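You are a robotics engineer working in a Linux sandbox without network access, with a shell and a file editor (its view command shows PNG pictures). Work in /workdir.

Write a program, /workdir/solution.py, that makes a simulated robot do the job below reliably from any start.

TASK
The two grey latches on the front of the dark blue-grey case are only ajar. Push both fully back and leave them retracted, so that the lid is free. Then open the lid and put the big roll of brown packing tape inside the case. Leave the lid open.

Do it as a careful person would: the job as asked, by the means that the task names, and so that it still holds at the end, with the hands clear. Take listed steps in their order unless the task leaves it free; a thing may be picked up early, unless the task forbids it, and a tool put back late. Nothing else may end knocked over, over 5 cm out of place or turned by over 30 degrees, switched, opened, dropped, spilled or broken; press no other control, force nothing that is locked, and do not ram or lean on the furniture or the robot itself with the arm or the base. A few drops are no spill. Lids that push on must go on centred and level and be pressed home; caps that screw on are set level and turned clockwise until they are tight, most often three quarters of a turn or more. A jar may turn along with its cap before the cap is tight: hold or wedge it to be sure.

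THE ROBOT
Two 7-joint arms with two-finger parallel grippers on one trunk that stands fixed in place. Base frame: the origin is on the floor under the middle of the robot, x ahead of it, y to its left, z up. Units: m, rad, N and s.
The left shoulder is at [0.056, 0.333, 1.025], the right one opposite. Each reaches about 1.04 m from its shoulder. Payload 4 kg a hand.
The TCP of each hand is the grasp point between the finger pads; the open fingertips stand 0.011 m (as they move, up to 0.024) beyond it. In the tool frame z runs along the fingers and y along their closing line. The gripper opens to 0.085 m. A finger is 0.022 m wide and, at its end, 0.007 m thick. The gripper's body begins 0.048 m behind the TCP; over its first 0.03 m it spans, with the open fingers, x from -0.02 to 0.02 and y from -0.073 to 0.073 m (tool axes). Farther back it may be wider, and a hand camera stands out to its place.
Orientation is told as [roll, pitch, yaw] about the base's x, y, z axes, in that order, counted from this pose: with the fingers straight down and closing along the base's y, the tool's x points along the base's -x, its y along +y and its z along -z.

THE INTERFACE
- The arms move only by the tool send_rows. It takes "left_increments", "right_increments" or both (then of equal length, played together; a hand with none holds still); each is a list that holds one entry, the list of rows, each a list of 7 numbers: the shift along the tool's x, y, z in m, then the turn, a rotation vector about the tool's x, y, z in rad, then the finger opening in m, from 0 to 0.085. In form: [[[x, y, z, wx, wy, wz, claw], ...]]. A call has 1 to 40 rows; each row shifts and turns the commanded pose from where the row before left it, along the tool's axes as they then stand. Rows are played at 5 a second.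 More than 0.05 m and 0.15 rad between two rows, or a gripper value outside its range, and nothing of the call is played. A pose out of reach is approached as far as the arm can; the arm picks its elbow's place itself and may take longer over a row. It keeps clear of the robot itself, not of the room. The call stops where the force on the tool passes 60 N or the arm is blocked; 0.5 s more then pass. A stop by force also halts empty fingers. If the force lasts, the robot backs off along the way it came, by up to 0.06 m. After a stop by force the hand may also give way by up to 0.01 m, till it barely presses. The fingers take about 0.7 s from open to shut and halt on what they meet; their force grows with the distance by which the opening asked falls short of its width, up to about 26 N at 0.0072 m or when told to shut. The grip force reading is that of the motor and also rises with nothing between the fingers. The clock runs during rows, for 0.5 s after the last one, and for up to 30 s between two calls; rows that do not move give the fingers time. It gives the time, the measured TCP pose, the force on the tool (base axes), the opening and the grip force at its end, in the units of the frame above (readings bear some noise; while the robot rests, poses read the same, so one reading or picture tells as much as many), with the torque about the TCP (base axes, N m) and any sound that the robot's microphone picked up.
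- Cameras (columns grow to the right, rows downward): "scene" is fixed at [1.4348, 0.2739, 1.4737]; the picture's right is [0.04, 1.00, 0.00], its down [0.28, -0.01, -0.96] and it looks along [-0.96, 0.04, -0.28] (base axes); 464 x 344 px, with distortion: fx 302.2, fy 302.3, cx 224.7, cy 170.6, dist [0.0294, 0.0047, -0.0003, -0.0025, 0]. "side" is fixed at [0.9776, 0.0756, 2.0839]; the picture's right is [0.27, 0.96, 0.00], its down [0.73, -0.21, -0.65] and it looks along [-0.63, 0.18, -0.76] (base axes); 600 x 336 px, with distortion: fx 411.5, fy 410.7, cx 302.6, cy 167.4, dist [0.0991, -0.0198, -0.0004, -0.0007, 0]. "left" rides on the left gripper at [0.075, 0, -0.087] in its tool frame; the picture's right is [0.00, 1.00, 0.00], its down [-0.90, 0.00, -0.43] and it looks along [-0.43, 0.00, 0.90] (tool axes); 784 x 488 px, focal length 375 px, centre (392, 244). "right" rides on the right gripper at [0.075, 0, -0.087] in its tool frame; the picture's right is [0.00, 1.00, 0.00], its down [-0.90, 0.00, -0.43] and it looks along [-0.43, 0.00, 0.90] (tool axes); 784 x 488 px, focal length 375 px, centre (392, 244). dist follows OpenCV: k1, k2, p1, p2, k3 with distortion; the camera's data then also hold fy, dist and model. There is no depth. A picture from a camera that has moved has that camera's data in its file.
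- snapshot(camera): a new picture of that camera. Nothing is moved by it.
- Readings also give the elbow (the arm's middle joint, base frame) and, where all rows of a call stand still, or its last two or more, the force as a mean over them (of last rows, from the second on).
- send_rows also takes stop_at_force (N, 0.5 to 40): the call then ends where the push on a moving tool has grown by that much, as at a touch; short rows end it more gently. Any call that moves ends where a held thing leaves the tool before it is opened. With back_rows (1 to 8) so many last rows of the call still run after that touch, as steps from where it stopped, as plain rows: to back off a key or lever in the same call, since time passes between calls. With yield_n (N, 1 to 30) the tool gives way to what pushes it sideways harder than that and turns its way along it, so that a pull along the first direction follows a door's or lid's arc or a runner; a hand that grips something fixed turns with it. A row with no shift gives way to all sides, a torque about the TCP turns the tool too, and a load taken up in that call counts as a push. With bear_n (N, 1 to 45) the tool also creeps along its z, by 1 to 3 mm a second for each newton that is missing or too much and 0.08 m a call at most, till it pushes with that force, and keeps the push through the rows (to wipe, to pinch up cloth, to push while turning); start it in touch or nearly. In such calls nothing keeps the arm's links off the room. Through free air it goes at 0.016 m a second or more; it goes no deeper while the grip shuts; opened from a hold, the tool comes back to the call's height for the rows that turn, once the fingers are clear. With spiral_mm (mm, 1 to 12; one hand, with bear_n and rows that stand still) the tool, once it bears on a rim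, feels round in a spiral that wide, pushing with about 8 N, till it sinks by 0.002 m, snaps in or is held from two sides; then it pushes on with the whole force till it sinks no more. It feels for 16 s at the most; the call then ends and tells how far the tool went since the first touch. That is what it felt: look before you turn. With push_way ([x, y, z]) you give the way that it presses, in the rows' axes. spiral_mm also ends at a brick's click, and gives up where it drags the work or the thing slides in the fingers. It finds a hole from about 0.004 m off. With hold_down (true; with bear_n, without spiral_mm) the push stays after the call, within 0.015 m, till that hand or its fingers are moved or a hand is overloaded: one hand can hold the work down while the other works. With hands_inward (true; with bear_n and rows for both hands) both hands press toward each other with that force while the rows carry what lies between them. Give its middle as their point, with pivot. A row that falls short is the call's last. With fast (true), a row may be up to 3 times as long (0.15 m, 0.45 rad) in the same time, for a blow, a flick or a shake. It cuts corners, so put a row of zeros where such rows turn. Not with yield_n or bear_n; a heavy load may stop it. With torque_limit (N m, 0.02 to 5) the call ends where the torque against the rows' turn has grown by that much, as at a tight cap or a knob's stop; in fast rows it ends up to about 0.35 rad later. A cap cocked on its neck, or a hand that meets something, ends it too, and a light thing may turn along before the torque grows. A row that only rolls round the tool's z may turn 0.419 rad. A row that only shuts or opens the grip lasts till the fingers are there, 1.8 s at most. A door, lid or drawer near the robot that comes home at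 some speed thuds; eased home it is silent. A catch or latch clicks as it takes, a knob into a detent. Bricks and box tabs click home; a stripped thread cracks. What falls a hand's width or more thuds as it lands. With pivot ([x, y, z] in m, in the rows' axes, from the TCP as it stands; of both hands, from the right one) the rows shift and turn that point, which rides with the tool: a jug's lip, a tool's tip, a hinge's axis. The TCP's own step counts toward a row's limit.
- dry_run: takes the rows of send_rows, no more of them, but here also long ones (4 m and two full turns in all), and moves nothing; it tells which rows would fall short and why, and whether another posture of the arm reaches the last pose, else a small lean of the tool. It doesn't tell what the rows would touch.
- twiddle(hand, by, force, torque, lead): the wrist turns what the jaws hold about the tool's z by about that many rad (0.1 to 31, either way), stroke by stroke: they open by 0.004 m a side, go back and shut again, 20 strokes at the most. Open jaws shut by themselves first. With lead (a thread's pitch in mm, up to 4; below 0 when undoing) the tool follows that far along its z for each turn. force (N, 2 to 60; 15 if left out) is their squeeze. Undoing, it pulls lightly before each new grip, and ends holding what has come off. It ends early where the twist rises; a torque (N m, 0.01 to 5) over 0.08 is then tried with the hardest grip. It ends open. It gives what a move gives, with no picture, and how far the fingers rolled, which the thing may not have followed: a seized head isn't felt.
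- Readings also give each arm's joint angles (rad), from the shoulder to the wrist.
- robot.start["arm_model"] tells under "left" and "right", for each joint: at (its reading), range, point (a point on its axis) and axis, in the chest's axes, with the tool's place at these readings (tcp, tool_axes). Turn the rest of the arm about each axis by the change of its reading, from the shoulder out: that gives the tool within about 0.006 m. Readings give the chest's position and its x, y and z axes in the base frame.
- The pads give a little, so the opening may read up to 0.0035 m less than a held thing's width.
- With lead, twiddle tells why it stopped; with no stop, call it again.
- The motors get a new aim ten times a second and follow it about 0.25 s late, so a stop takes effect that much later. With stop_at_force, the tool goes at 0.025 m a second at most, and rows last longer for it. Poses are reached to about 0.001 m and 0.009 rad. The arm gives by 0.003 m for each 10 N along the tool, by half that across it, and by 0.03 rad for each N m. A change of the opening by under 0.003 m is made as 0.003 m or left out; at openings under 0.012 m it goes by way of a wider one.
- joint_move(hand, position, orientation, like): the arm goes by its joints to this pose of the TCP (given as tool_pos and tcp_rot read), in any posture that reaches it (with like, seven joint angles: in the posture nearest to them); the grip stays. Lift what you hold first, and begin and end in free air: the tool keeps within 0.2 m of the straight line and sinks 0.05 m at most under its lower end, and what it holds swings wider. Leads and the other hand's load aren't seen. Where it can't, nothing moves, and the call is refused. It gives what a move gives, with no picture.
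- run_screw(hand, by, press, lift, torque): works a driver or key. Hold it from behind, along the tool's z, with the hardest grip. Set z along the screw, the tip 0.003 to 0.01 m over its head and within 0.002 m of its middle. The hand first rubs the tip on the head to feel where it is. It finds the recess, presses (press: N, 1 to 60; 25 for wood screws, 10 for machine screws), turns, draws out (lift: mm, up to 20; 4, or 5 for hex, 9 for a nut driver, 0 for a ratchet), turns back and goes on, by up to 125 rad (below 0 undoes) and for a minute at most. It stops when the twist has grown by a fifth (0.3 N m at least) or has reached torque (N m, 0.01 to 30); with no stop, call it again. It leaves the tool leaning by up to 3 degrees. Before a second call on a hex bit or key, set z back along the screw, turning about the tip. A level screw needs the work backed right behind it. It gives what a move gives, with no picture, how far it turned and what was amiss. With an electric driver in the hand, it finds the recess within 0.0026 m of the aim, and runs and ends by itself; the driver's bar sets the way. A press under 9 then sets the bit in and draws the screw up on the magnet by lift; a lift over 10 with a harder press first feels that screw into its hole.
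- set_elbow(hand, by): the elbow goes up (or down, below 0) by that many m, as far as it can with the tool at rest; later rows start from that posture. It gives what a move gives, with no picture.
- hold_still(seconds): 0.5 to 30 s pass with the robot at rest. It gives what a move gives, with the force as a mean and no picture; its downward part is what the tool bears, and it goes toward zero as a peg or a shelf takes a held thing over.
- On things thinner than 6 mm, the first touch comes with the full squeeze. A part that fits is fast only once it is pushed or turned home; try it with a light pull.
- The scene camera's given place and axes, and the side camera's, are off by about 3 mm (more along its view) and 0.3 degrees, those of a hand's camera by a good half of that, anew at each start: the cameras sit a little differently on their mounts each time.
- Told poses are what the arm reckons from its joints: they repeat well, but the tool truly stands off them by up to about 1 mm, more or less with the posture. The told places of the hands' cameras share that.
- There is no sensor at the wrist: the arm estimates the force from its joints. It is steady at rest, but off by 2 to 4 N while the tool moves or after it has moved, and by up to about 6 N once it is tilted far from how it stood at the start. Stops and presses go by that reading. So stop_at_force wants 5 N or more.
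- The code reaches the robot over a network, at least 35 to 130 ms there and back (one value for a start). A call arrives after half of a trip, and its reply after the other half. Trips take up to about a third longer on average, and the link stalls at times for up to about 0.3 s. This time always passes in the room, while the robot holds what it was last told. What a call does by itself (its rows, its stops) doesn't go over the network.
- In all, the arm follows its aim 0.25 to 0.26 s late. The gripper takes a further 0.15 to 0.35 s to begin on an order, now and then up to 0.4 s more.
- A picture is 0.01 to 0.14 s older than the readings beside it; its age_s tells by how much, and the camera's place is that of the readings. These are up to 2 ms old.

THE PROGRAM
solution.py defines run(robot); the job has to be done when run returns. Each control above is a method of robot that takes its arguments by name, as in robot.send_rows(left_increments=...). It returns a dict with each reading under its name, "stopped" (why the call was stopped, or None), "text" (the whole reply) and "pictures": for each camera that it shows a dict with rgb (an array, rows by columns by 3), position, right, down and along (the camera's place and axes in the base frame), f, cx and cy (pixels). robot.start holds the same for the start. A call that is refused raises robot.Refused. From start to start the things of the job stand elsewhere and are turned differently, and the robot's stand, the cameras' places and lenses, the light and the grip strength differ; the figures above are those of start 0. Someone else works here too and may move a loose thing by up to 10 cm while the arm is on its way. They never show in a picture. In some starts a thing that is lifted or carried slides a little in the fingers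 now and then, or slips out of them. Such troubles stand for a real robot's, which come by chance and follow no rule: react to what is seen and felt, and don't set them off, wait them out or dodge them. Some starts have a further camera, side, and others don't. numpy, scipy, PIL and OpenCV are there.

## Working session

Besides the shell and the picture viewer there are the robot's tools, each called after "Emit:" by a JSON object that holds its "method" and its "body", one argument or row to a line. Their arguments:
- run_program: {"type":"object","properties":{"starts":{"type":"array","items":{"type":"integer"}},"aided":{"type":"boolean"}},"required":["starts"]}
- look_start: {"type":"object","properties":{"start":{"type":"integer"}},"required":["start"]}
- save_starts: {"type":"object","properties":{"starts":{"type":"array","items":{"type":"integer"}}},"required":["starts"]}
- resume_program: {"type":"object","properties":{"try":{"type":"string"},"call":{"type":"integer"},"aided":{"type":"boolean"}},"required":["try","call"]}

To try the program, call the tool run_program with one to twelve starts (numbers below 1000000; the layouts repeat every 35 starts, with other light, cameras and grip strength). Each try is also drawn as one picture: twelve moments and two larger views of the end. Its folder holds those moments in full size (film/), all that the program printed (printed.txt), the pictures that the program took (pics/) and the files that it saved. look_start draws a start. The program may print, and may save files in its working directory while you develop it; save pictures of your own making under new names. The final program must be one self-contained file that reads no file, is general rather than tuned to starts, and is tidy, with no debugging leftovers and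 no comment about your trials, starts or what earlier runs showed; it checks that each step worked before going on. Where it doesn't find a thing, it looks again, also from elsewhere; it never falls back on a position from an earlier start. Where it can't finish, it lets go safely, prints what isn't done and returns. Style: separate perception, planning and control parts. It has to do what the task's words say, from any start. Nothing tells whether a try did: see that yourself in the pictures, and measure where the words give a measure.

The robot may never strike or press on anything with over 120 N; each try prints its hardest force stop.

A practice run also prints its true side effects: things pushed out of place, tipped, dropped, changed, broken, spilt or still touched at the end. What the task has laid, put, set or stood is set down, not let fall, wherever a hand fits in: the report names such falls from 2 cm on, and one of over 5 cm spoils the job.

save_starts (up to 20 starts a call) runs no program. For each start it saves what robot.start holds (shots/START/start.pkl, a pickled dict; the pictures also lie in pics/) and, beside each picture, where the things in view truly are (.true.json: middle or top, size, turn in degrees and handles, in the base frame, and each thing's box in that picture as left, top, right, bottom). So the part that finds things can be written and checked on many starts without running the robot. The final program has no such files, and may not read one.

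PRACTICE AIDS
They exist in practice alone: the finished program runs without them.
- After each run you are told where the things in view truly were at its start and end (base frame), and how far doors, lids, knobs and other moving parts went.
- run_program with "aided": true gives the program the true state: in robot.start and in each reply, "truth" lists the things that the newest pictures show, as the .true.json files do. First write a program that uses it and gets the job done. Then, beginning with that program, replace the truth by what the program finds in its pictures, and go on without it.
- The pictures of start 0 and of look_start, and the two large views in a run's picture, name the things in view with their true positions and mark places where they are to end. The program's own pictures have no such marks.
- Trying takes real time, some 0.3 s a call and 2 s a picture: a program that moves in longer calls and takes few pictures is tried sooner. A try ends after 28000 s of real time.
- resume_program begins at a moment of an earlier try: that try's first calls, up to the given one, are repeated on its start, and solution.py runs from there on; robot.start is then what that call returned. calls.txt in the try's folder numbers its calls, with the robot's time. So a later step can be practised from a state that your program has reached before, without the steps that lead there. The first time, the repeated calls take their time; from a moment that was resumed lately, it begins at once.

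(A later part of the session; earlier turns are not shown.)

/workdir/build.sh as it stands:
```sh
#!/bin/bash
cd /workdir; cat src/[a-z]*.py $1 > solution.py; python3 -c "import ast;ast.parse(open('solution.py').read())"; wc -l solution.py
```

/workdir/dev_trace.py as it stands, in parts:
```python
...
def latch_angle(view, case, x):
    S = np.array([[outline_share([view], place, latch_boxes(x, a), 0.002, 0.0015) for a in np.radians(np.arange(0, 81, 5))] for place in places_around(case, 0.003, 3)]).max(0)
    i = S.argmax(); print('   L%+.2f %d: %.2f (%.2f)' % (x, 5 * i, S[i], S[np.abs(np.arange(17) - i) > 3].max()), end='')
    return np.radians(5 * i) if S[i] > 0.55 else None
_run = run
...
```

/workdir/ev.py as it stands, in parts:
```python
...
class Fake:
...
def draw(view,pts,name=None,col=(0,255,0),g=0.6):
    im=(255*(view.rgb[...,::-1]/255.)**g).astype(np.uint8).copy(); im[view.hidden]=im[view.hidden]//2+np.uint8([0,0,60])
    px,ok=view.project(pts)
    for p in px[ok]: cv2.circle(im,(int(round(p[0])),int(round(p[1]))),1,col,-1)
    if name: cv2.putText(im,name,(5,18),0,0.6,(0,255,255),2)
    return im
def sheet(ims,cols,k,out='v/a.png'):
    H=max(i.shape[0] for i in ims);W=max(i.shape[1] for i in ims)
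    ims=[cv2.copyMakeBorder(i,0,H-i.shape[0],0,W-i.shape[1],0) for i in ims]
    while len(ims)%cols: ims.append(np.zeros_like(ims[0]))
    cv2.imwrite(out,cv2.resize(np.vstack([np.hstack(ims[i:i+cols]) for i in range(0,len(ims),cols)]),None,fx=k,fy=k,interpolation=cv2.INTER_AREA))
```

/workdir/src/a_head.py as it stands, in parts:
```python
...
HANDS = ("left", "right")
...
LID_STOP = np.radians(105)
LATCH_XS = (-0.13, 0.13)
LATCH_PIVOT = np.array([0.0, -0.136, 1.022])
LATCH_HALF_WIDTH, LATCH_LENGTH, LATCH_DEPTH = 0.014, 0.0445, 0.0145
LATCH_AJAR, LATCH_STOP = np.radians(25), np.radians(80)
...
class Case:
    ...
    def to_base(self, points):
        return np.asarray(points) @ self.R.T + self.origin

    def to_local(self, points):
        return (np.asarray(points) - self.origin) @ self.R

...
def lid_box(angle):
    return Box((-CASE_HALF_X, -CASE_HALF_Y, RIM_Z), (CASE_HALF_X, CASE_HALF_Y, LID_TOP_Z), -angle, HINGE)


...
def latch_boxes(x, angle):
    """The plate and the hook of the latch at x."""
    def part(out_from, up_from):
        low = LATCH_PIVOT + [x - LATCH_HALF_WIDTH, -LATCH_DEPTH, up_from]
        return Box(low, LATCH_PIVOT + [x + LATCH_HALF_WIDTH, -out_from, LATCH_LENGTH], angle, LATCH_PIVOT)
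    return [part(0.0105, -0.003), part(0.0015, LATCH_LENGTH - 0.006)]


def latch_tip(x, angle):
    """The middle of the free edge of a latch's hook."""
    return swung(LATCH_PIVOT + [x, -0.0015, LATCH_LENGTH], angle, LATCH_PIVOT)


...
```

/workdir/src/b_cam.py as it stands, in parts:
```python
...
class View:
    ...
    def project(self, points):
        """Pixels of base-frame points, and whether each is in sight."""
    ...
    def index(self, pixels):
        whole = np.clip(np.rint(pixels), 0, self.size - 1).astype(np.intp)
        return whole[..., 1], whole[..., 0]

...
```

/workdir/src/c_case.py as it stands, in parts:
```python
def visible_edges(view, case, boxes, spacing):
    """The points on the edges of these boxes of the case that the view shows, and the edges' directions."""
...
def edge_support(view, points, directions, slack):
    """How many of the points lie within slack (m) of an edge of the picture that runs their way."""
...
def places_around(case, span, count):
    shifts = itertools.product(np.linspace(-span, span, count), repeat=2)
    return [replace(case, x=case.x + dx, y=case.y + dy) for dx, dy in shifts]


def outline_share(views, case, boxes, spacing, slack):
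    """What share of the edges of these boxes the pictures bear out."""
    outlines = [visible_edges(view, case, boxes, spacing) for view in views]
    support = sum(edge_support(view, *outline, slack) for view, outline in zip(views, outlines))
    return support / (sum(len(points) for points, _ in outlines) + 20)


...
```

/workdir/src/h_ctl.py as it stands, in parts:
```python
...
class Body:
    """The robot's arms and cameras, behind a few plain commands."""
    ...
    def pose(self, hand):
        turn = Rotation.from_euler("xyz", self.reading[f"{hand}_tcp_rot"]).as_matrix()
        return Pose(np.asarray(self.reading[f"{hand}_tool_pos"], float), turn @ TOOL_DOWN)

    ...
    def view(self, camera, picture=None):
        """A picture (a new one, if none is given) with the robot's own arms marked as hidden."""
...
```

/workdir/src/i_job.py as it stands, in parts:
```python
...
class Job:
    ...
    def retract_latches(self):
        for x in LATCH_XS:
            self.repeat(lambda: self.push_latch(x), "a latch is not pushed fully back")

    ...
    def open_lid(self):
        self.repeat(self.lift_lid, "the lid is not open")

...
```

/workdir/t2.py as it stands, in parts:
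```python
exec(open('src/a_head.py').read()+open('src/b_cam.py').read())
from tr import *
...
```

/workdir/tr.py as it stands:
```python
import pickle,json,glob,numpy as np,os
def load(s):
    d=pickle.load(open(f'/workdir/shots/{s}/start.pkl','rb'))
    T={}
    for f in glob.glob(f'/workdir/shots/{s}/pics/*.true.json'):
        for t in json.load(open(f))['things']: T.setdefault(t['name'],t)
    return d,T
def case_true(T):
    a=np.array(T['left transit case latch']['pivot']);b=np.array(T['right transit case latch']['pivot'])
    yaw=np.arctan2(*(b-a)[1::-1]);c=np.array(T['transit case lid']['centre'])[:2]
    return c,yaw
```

Emit:
{"method": "run_program", "body": {
  "starts": [76,78,46,47,48,49]
}}

```text
start 76: the program ran to its end; ended at 158 s after 78 calls; force stops 0; side effects: none; picture: runs/019_start76/film.png
truly, at the start (base frame, m): left transit case latch middle [0.644, 0.242, 1.035], turned to 25.0 degrees (shut 0.0, open 80.0); right transit case latch middle [0.903, 0.234, 1.035], turned to 25.0 degrees (shut 0.0, open 80.0); transit case lid middle [0.778, 0.39, 1.102], turned to -0.0 degrees (shut 0.0, open 105.0); packing tape roll middle [0.651, -0.14, 0.824], turned -50.0 degrees; transit case middle [0.778, 0.384, 0.925], turned -2.0 degrees
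truly, at the end (base frame, m): left transit case latch middle [0.643, 0.238, 1.016], turned to 80.0 degrees (shut 0.0, open 80.0); right transit case latch middle [0.903, 0.231, 1.016], turned to 80.0 degrees (shut 0.0, open 80.0); transit case lid middle [0.784, 0.612, 1.168], turned to 105.0 degrees (shut 0.0, open 105.0); packing tape roll middle [0.781, 0.435, 0.832], turned -14.0 degrees; transit case middle [0.778, 0.384, 0.925], turned -2.0 degrees
truly, parts that move: left transit case latch turns from 0 (shut) to 80 (open) degrees: 25 at the start, 25 to 80 on the way, 80 at the end; right transit case latch turns from 0 (shut) to 80 (open) degrees: 25 at the start, 25 to 80 on the way, 80 at the end; transit case lid turns from 0 (shut) to 105 (open) degrees: -0 at the start, -0 to 105 on the way, 105 at the end
t0 432 l 0.28 0.09    L-0.13 25: 0.69 (0.47)measure True (0.7756 0.3916 -1.64 lid 0)
t18 136 r 0.80 0.52  ev 0.67 lid 0   L-0.13 25: 0.81 (0.46)   L-0.13 80: 0.74 (0.46)latch True (0.7782 0.3920 -1.68 lid 0)
t43 21 l 2.06 0.94  ev 0.74 lid 0   L+0.13 25: 0.73 (0.43)   L+0.13 80: 0.72 (0.48)latch True (0.7786 0.3921 -1.68 lid 0)
t74 666 l 0.85 0.19  ev 0.52 lid 0 ev 0.83 lid 105roll [ 0.65  -0.135  0.824]
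t105 271 l 1.34 0.84   REFUSED it found no way there; nothing moved
  HOP left failed want [ 0.416  0.579  0.892  0.818  0.984 -0.175  0.553] have [-0.243  0.164  0.719  0.749 -0.236  1.016  0.709] None
  REFUSED it found no way there; nothing moved
  HOP left failed want [0.261 0.403 0.826 0.895 0.901 0.088 0.578] have [-0.243  0.164  0.719  0.749 -0.236  1.016  0.709] None
  REFUSED it found no way there; nothing moved
  HOP left failed want [0.254 0.557 0.831 0.791 0.785 0.105 0.576] have [-0.243  0.164  0.719  0.749 -0.236  1.016  0.709] None
pick True w 0.0208
 ev 0.82 lid 105 set 0 roll None
Done: both latches are retracted, the lid is open and the roll is in the case.
cpu 25

start 78: the program ran to its end; ended at 203 s after 99 calls; force stops 0; side effects: none; picture: runs/019_start78/film.png
truly, at the start (base frame, m): left transit case latch middle [0.655, 0.198, 1.035], turned to 25.0 degrees (shut 0.0, open 80.0); right transit case latch middle [0.915, 0.204, 1.035], turned to 25.0 degrees (shut 0.0, open 80.0); transit case lid middle [0.781, 0.353, 1.102], turned to -0.0 degrees (shut 0.0, open 105.0); packing tape roll middle [0.732, -0.2, 0.824], turned 26.0 degrees; transit case middle [0.781, 0.347, 0.925], turned 1.0 degrees
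truly, at the end (base frame, m): left transit case latch middle [0.655, 0.194, 1.016], turned to 80.0 degrees (shut 0.0, open 80.0); right transit case latch middle [0.915, 0.201, 1.016], turned to 80.0 degrees (shut 0.0, open 80.0); transit case lid middle [0.775, 0.575, 1.168], turned to 105.0 degrees (shut 0.0, open 105.0); packing tape roll middle [0.809, 0.396, 0.832], turned 55.0 degrees; transit case middle [0.781, 0.347, 0.925], turned 1.0 degrees
truly, parts that move: left transit case latch turns from 0 (shut) to 80 (open) degrees: 25 at the start, 25 to 80 on the way, 80 at the end; right transit case latch turns from 0 (shut) to 80 (open) degrees: 25 at the start, 25 to 80 on the way, 80 at the end; transit case lid turns from 0 (shut) to 105 (open) degrees: -0 at the start, -0 to 105 on the way, 105 at the end
t0 366 r 0.33 0.08    L-0.13 25: 0.70 (0.42)measure True (0.7794 0.3538 361.54 lid 0)
t18 127 r 0.67 0.52  ev 0.68 lid 0   L-0.13 25: 0.71 (0.48)   L-0.13 75: 0.73 (0.51)latch True (0.7794 0.3552 361.65 lid 0)
t36 8 l 2.07 0.94  ev 0.67 lid 0   L+0.13 20: 0.73 (0.44)   L+0.13 80: 0.71 (0.44)latch True (0.7795 0.3550 361.63 lid 0)
t76 952 l 0.64 0.19  ev 0.54 lid 0 ev 0.83 lid 105roll [ 0.728 -0.199  0.824]
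t107 0 [] t107 862 r 1.11 0.89 pick True w 0.0223
 ev 0.82 lid 105 set 1 roll [0.691 0.072 0.824]
t148 169 l 1.14 1.00 pick True w 0.0212
 ev 0.81 lid 105 set -0 roll None
Done: both latches are retracted, the lid is open and the roll is in the case.
cpu 30

start 46: the program ran to its end; ended at 160 s after 80 calls; force stops 0; side effects: none; picture: runs/019_start46/film.png
truly, at the start (base frame, m): left transit case latch middle [0.595, -0.105, 1.035], turned to 25.0 degrees (shut 0.0, open 80.0); right transit case latch middle [0.855, -0.105, 1.035], turned to 25.0 degrees (shut 0.0, open 80.0); transit case lid middle [0.725, 0.047, 1.102], turned to -0.0 degrees (shut 0.0, open 105.0); packing tape roll middle [0.695, -0.374, 0.824], turned 96.0 degrees; transit case middle [0.725, 0.04, 0.925], turned 0.0 degrees
truly, at the end (base frame, m): left transit case latch middle [0.595, -0.108, 1.016], turned to 80.0 degrees (shut 0.0, open 80.0); right transit case latch middle [0.855, -0.108, 1.016], turned to 80.0 degrees (shut 0.0, open 80.0); transit case lid middle [0.725, 0.269, 1.168], turned to 105.0 degrees (shut 0.0, open 105.0); packing tape roll middle [0.669, 0.094, 0.832], turned 163.0 degrees; transit case middle [0.725, 0.041, 0.925], turned 0.0 degrees
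truly, parts that move: left transit case latch turns from 0 (shut) to 80 (open) degrees: 25 at the start, 25 to 80 on the way, 80 at the end; right transit case latch turns from 0 (shut) to 80 (open) degrees: 25 at the start, 25 to 80 on the way, 80 at the end; transit case lid turns from 0 (shut) to 105 (open) degrees: -0 at the start, -0 to 105 on the way, 105 at the end
t0 294 r 0.23 0.04    L-0.13 25: 0.67 (0.48)measure True (0.7235 0.0478 0.19 lid 0)
t15 108 r 0.76 0.52  ev 0.64 lid 0   L-0.13 25: 0.80 (0.48)   L-0.13 80: 0.73 (0.49)latch True (0.7236 0.0511 0.16 lid 0)
t34 37 r 0.90 0.73  ev 0.68 lid 0   L+0.13 25: 0.85 (0.61)   L+0.13 60: 0.72 (0.70)latch False (0.7238 0.0508 0.13 lid 0)
 ev 0.70 lid 0t48 352 r 0.26 0.09    L-0.13 75: 0.68 (0.52)measure True (0.7246 0.0480 -0.04 lid 0)
t57 38 r 0.99 0.73  ev 0.66 lid 0   L+0.13 75: 0.75 (0.70)latch True (0.7231 0.0497 0.13 lid 0)
t65 893 l 1.17 0.11  ev 0.53 lid 0 ev 0.74 lid 105roll [ 0.693 -0.374  0.824]
t108 187 r 1.58 1.10 pick True w 0.0216
 ev 0.79 lid 105 set 1 roll None
Done: both latches are retracted, the lid is open and the roll is in the case.
cpu 22

start 47: the program ran to its end; ended at 145 s after 69 calls; force stops 0; side effects: none; picture: runs/019_start47/film.png
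truly, at the start (base frame, m): left transit case latch middle [0.547, -0.284, 1.035], turned to 25.0 degrees (shut 0.0, open 80.0); right transit case latch middle [0.705, -0.491, 1.035], turned to 25.0 degrees (shut 0.0, open 80.0); transit case lid middle [0.747, -0.295, 1.102], turned to -0.0 degrees (shut 0.0, open 105.0); packing tape roll middle [0.286, -0.54, 0.824], turned -119.0 degrees; transit case middle [0.741, -0.299, 0.925], turned -53.0 degrees; insulating tape middle [0.437, -0.578, 0.809], turned -45.0 degrees
truly, at the end (base frame, m): left transit case latch middle [0.544, -0.286, 1.016], turned to 80.0 degrees (shut 0.0, open 80.0); right transit case latch middle [0.702, -0.493, 1.016], turned to 80.0 degrees (shut 0.0, open 80.0); transit case lid middle [0.923, -0.161, 1.168], turned to 105.0 degrees (shut 0.0, open 105.0); packing tape roll middle [0.661, -0.257, 0.832], turned -98.0 degrees; transit case middle [0.742, -0.299, 0.925], turned -53.0 degrees
truly, parts that move: left transit case latch turns from 0 (shut) to 80 (open) degrees: 25 at the start, 25 to 80 on the way, 80 at the end; right transit case latch turns from 0 (shut) to 80 (open) degrees: 25 at the start, 25 to 80 on the way, 80 at the end; transit case lid turns from 0 (shut) to 105 (open) degrees: -0 at the start, -0 to 105 on the way, 105 at the end
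t0 350 r 0.25 0.12    L-0.13 25: 0.79 (0.53)measure True (0.7469 -0.2955 307.15 lid 0)
t15 116 r 0.81 0.63  ev 0.70 lid 0   L-0.13 25: 0.77 (0.45)   L-0.13 80: 0.77 (0.41)latch True (0.7473 -0.2964 307.22 lid 0)
t33 83 r 0.59 0.52  ev 0.69 lid 0   L+0.13 25: 0.80 (0.54)   L+0.13 75: 0.78 (0.52)latch True (0.7472 -0.2967 307.22 lid 0)
t45 164 l 1.56 0.29  ev 0.65 lid 0 ev 0.78 lid 105roll [ 0.283 -0.538  0.824]
t89 246 r 0.73 0.35 pick True w 0.0196
 ev 0.76 lid 105 set -0 roll None
Done: both latches are retracted, the lid is open and the roll is in the case.
cpu 19

start 48: the program ran to its end; ended at 138 s after 68 calls; force stops 0; side effects: none; picture: runs/019_start48/film.png
truly, at the start (base frame, m): left transit case latch middle [0.595, 0.226, 1.035], turned to 25.0 degrees (shut 0.0, open 80.0); right transit case latch middle [0.855, 0.226, 1.035], turned to 25.0 degrees (shut 0.0, open 80.0); transit case lid middle [0.725, 0.378, 1.102], turned to -0.0 degrees (shut 0.0, open 105.0); packing tape roll middle [0.556, 0.03, 0.824], turned 80.0 degrees; transit case middle [0.725, 0.371, 0.925], turned 0.0 degrees
truly, at the end (base frame, m): left transit case latch middle [0.595, 0.223, 1.016], turned to 80.0 degrees (shut 0.0, open 80.0); right transit case latch middle [0.855, 0.223, 1.016], turned to 80.0 degrees (shut 0.0, open 80.0); transit case lid middle [0.724, 0.6, 1.168], turned to 105.0 degrees (shut 0.0, open 105.0); packing tape roll middle [0.641, 0.378, 0.832], turned 129.0 degrees; transit case middle [0.725, 0.372, 0.925], turned 0.0 degrees
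truly, parts that move: left transit case latch turns from 0 (shut) to 80 (open) degrees: 25 at the start, 25 to 80 on the way, 80 at the end; right transit case latch turns from 0 (shut) to 80 (open) degrees: 25 at the start, 25 to 80 on the way, 80 at the end; transit case lid turns from 0 (shut) to 105 (open) degrees: -0 at the start, -0 to 105 on the way, 105 at the end
t0 439 r 0.33 0.24    L-0.13 25: 0.73 (0.46)measure True (0.7242 0.3783 -0.11 lid 0)
t14 136 r 0.79 0.52  ev 0.74 lid 0   L-0.13 25: 0.80 (0.46)   L-0.13 80: 0.78 (0.51)latch True (0.7249 0.3795 -0.12 lid 0)
t34 36 r 1.40 0.84  ev 0.72 lid 0   L+0.13 25: 0.76 (0.53)   L+0.13 80: 0.74 (0.55)latch True (0.7247 0.3797 -0.08 lid 0)
t49 745 l 1.02 0.22  ev 0.59 lid 0 ev 0.85 lid 105roll [0.557 0.03  0.824]
t92 554 l 0.55 0.29 pick True w 0.0205
 ev 0.82 lid 105 set 0 roll None
Done: both latches are retracted, the lid is open and the roll is in the case.
cpu 22

start 49: the program ran to its end; ended at 147 s after 72 calls; force stops 0; side effects: none; picture: runs/019_start49/film.png
truly, at the start (base frame, m): left transit case latch middle [0.259, -0.647, 1.035], turned to 25.0 degrees (shut 0.0, open 80.0); right transit case latch middle [0.227, -0.905, 1.035], turned to 25.0 degrees (shut 0.0, open 80.0); transit case lid middle [0.394, -0.795, 1.102], turned to -0.0 degrees (shut 0.0, open 105.0); packing tape roll middle [0.068, -0.708, 0.824], turned 135.0 degrees; transit case middle [0.388, -0.794, 0.925], turned -97.0 degrees
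truly, at the end (base frame, m): left transit case latch middle [0.256, -0.646, 1.016], turned to 80.0 degrees (shut 0.0, open 80.0); right transit case latch middle [0.224, -0.904, 1.016], turned to 80.0 degrees (shut 0.0, open 80.0); transit case lid middle [0.614, -0.821, 1.168], turned to 105.0 degrees (shut 0.0, open 105.0); packing tape roll middle [0.405, -0.776, 0.832], turned 171.0 degrees; transit case middle [0.387, -0.793, 0.925], turned -97.0 degrees
truly, parts that move: left transit case latch turns from 0 (shut) to 80 (open) degrees: 25 at the start, 25 to 80 on the way, 80 at the end; right transit case latch turns from 0 (shut) to 80 (open) degrees: 25 at the start, 25 to 80 on the way, 80 at the end; transit case lid turns from 0 (shut) to 105 (open) degrees: -0 at the start, -0 to 105 on the way, 105 at the end
t0 195 r 0.48 0.19    L-0.13 25: 0.74 (0.62)measure True (0.3940 -0.7940 262.94 lid 0)
t21 67 r 0.73 0.63  ev 0.69 lid 0   L-0.13 25: 0.80 (0.41)   L-0.13 80: 0.73 (0.43)latch True (0.3946 -0.7943 262.91 lid 0)
t37 78 r 0.60 0.52  ev 0.69 lid 0   L+0.13 25: 0.78 (0.57)   L+0.13 80: 0.74 (0.53)latch True (0.3939 -0.7944 262.72 lid 0)
t50 19 r 2.82 1.36  ev 0.63 lid 0 ev 0.76 lid 105roll [ 0.067 -0.706  0.824]
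t90 672 r 0.58 0.30 pick False w 0.0518
roll [ 0.022 -0.747  0.824]
t111 880 r 0.42 0.26 pick True w 0.0205
 ev 0.75 lid 105  t140 to lower False place 7.5 err [0. 0. 0.] F [-0.2, -0.5, -1.7] w 0.000 stopped in row 8 (right hand): the held thing left ['heard: thud']
roll None
Done: both latches are retracted, the lid is open and the roll is in the case.
cpu 33
```

```bash
cd /workdir && cat >> ev.py <<'E'
import json,re
def run_views(folder):
    """yield (file, log entry, View, Case) of an unaided traced run"""
    L=pickle.load(open(folder+'/views.pkl','rb')); files=sorted(glob.glob(folder+'/pics/*.png'))
    s=int(folder.split('start')[1]); body=Body(Fake(load(s%35)[0]))
    files=[f'{folder}/pics/000_{e["cam"]}.png' for e in L if e['by'][-1:]==['__init__']]+[f for f in files if '/000_' not in f]
    for f,e in zip(files,L):
        assert e['cam'] in f,(f,e['cam'])
        p=json.load(open(f[:-4]+'.json')); p['rgb']=cv2.imread(f)[...,::-1].copy()
        body.reading=e['reading']; body.mounts[e['cam']].error=e['error'].copy()
        yield f,e,body.view(e['cam'],p),e['case'] and Case(*e['case'])
E
cat > l5.py <<'E'
exec(open('ev.py').read())
ims=[]
A=np.radians(np.arange(0,81,5))
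for f,e,v,case in run_views('runs/019_start46'):
    if e['cam'] in HANDS and e['by'][0]=='push_latch':
        x=LATCH_XS[int(case.to_local(np.array(e['reading'][e['cam']+'_tool_pos']))[0]>-0.02)]
        S=np.array([[outline_share([v],pl,latch_boxes(x,a),.002,.0015) for a in A] for pl in places_around(case,.003,3)])
        print(f,x,(S.max(0)*100).astype(int))
        if x>0:
          for a in (A[S.max(0).argmax()],A[-1]):
            pl=places_around(case,.003,3)[S[:,list(A).index(a)].argmax()]
            im=draw(v,visible_edges(v,pl,latch_boxes(x,a),0.003)[0],g=0.7)
            c=v.project(case.to_base(latch_tip(x,np.radians(50))[None]))[0][0].astype(int)
            ims.append(cv2.resize(im[c[1]-80:c[1]+80,c[0]-80:c[0]+80],(400,400)))
sheet(ims,4,0.9)
E
python3 l5.py
```

```text
runs/019_start46/pics/011_right.png -0.13 [45 50 54 52 74 79 47 37 41 41 24 21 26 25 19 17 18]
runs/019_start46/pics/018_right.png -0.13 [42 43 47 46 38 34 33 25 31 36 32 38 48 56 53 57 73]
runs/019_start46/pics/021_right.png 0.13 [47 56 60 61 66 84 67 63 60 44 57 37 27 27 24 19 18]
runs/019_start46/pics/029_right.png 0.13 [53 57 57 50 49 56 63 56 68 53 49 69 72 65 59 58 69]
runs/019_start46/pics/041_right.png 0.13 [49 52 49 51 46 59 61 57 67 53 50 75 73 69 66 83 79]
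```

View /workdir/v/a.png

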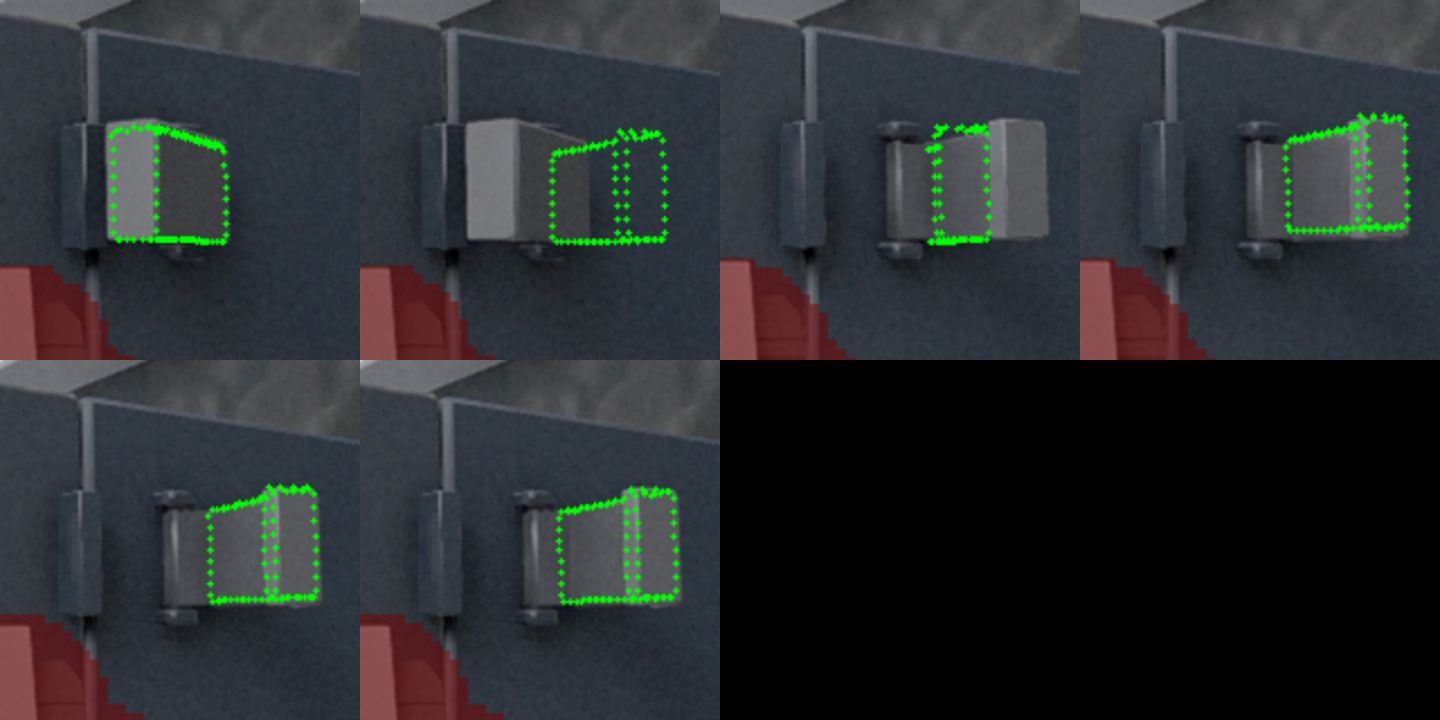

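```bash
cd /workdir && cat > l5.py <<'E'
exec(open('ev.py').read())
A=np.radians(np.arange(0,81,5))
data=[]
for d in sorted(glob.glob('runs/019_*')):
    seen={}
    for f,e,v,case in run_views(d):
        if e['cam'] in HANDS and e['by'][0]=='push_latch':
            x=LATCH_XS[int(case.to_local(np.array(e['reading'][e['cam']+'_tool_pos']))[0]>-0.02)]
            data.append((f,v,case,x,80 if x in seen else 25,e['error'].copy())); seen[x]=1
for hw in (0.014,0.015):
  LATCH_HALF_WIDTH=hw; M=[];Sh=[]
  for f,v,case,x,t,er in data:
    v.mount.error=er
    S=np.array([[(edge_support(v,*pd,.0015),len(pd[0])) for a in A for pd in [visible_edges(v,pl,latch_boxes(x,a),.002)]] for pl in places_around(case,.003,3)])
    row=[]
    for sc in (S[...,0]/(S[...,1]+20),(S[...,0]-0.4*S[...,1])/100,(S[...,0]-0.5*S[...,1])/100):
        sc=sc.max(0); near=np.abs(np.degrees(A)-t)<6; row+=[sc[near].max(),sc[near].max()-sc[~near].max()]
    M.append(row)
  M=np.array(M); np.set_printoptions(precision=2); print(hw,'min',M.min(0),'mean',M.mean(0))
E
python3 l5.py
```

```text
0.014 min [ 0.68 -0.03  0.55  0.04  0.4   0.01] mean [0.76 0.2  0.72 0.37 0.57 0.36]
0.015 min [0.68 0.07 0.58 0.19 0.42 0.18] mean [0.76 0.19 0.73 0.35 0.57 0.35]
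```

```bash
cd /workdir && python3 - <<'E'
s=open('src/c_case.py').read()
a=s.index('def outline_share')
s=s[:a]+'''def outline_score(views, case, boxes, spacing, slack):
    """The length of the edges of these boxes that the pictures bear out, less a toll on all that they should show."""
    outlines = [visible_edges(view, case, boxes, spacing) for view in views]
    return spacing * sum(edge_support(view, points, directions, slack) - 0.4 * len(points)
                         for view, (points, directions) in zip(views, outlines))


def latch_angle(view, case, x):
    """How far the latch at x stands back, or None if it is not seen there."""
    score, angle = max((outline_score([view], place, latch_boxes(x, angle), 0.002, 0.0015), angle)
                       for place in places_around(case, 0.003, 3) for angle in np.radians(np.arange(0, 81, 5)))
    return angle if score > 0.06 else None


def lid_angle(views, case):
    return max(np.linspace(0, LID_STOP, 8), key=lambda a: outline_score(views, replace(case, lid=a), [lid_box(a)], 0.01, 0.004))
'''
open('src/c_case.py','w').write(s)
s=open('src/a_head.py').read()
s=s.replace("LATCH_DEPTH = 0.014, 0.0445","LATCH_DEPTH = 0.015, 0.0445")
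open('src/a_head.py','w').write(s)
s=open('dev_trace.py').read()
s=s.replace("S = np.array([[outline_share(","S = 5 * np.array([[outline_score(").replace("if S[i] > 0.55","if S[i] > 0.3")
open('dev_trace.py','w').write(s)
E
cat > l6.py <<'E'
exec(open('ev.py').read())
A=np.radians(np.arange(0,81,5)); np.set_printoptions(precision=2)
def best(v,case,x): return 5*max(outline_score([v],pl,latch_boxes(x,a),.002,.0015) for a in A for pl in places_around(case,.003,3))
for d in sorted(glob.glob('runs/019_*')):
    E=list(run_views(d)); good=[c for f,e,v,c in E if e['by'][0]=='lift_lid'][0]
    o=[];lid=[]; grp=[]
    for f,e,v,case in E:
        v.mount.error=e['error']
        if e['by'][0]=='look' and not o:
            # the same picture, had the case stood with its back to the camera: latches sought on a plain side
            plain=Case(*good.to_base([0.04*-1,0.04,0])[:2],good.yaw-np.pi/2)
            plain=Case(*good.to_base([-0.04,0,0])[:2],good.yaw-np.pi/2)
            o=[best(v,good,x) for x in LATCH_XS]+[best(v,replace(good,yaw=good.yaw+np.pi),x) for x in LATCH_XS]+[best(v,plain,x) for x in (-.09,.09)]+[best(v,good,x) for x in (-.08,.08)]
        if e['cam']=='scene' and e['by'][0] in('lift_lid','carry'):
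            s=np.array([outline_score([v],replace(case,lid=a),[lid_box(a)],.01,.004) for a in np.linspace(0,LID_STOP,8)]); lid.append(s)
    print(d,np.array(o)); print(np.array(lid[:3]))
E
python3 l6.py
```

```text
runs/019_start46 [ 0.64  0.69  0.    0.    0.6   0.55 -0.16 -0.04]
[[ 0.91  0.29 -0.3  -0.25 -0.13 -0.15  0.13 -0.11]
 [ 0.04 -0.34 -0.05 -0.08  0.02  0.28  0.56  0.8 ]
 [ 0.03 -0.33  0.01 -0.04  0.06  0.31  0.43  0.74]]
runs/019_start47 [ 0.95  0.74  0.    0.    0.    0.   -0.12  0.03]
[[ 0.95 -0.12 -0.39 -0.31 -0.51 -0.46 -0.51 -0.6 ]
 [ 0.21 -0.31 -0.31 -0.05 -0.08 -0.01  0.17  1.03]
 [ 0.17 -0.31 -0.14  0.03 -0.02  0.04  0.08  1.06]]
runs/019_start48 [ 0.48  0.45  0.    0.    0.26 -0.14 -0.08  0.3 ]
[[ 0.88  0.01 -0.57 -0.41 -0.48 -0.19 -0.11 -0.38]
 [ 0.11 -0.22  0.08 -0.04 -0.04  0.11  0.33  0.79]
 [ 0.21 -0.15  0.11 -0.03 -0.05  0.19  0.49  0.77]]
runs/019_start49 [ 0.93  0.7   0.    0.    0.27  0.05 -0.33 -0.11]
[[ 1.07 -0.3  -0.46 -0.12 -0.38 -0.36 -0.37 -0.42]
 [ 0.51 -0.09 -0.3  -0.13  0.08  0.01  0.14  0.88]
 [ 0.49 -0.01 -0.25 -0.06  0.18  0.04  0.17  0.96]]
runs/019_start76 [ 0.65  0.7   0.    0.    0.11  0.02 -0.15 -0.05]
[[ 0.8   0.21 -0.21 -0.13 -0.1   0.05  0.2   0.4 ]
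 [ 0.17  0.17 -0.07  0.21  0.49  0.49  0.51  0.96]
 [ 0.19  0.19 -0.05  0.29  0.6   0.54  0.54  0.88]]
runs/019_start78 [ 0.61  0.54  0.    0.    0.08 -0.12 -0.06 -0.  ]
[[ 0.84  0.43 -0.35 -0.4  -0.25 -0.11  0.04 -0.17]
 [-0.09 -0.05 -0.07 -0.2  -0.08  0.27  0.43  0.74]
 [-0.09 -0.07 -0.08 -0.22 -0.07  0.31  0.45  0.76]]
```

```bash
cd /workdir && ./build.sh dev_trace.py
```

```text
1478 solution.py
```

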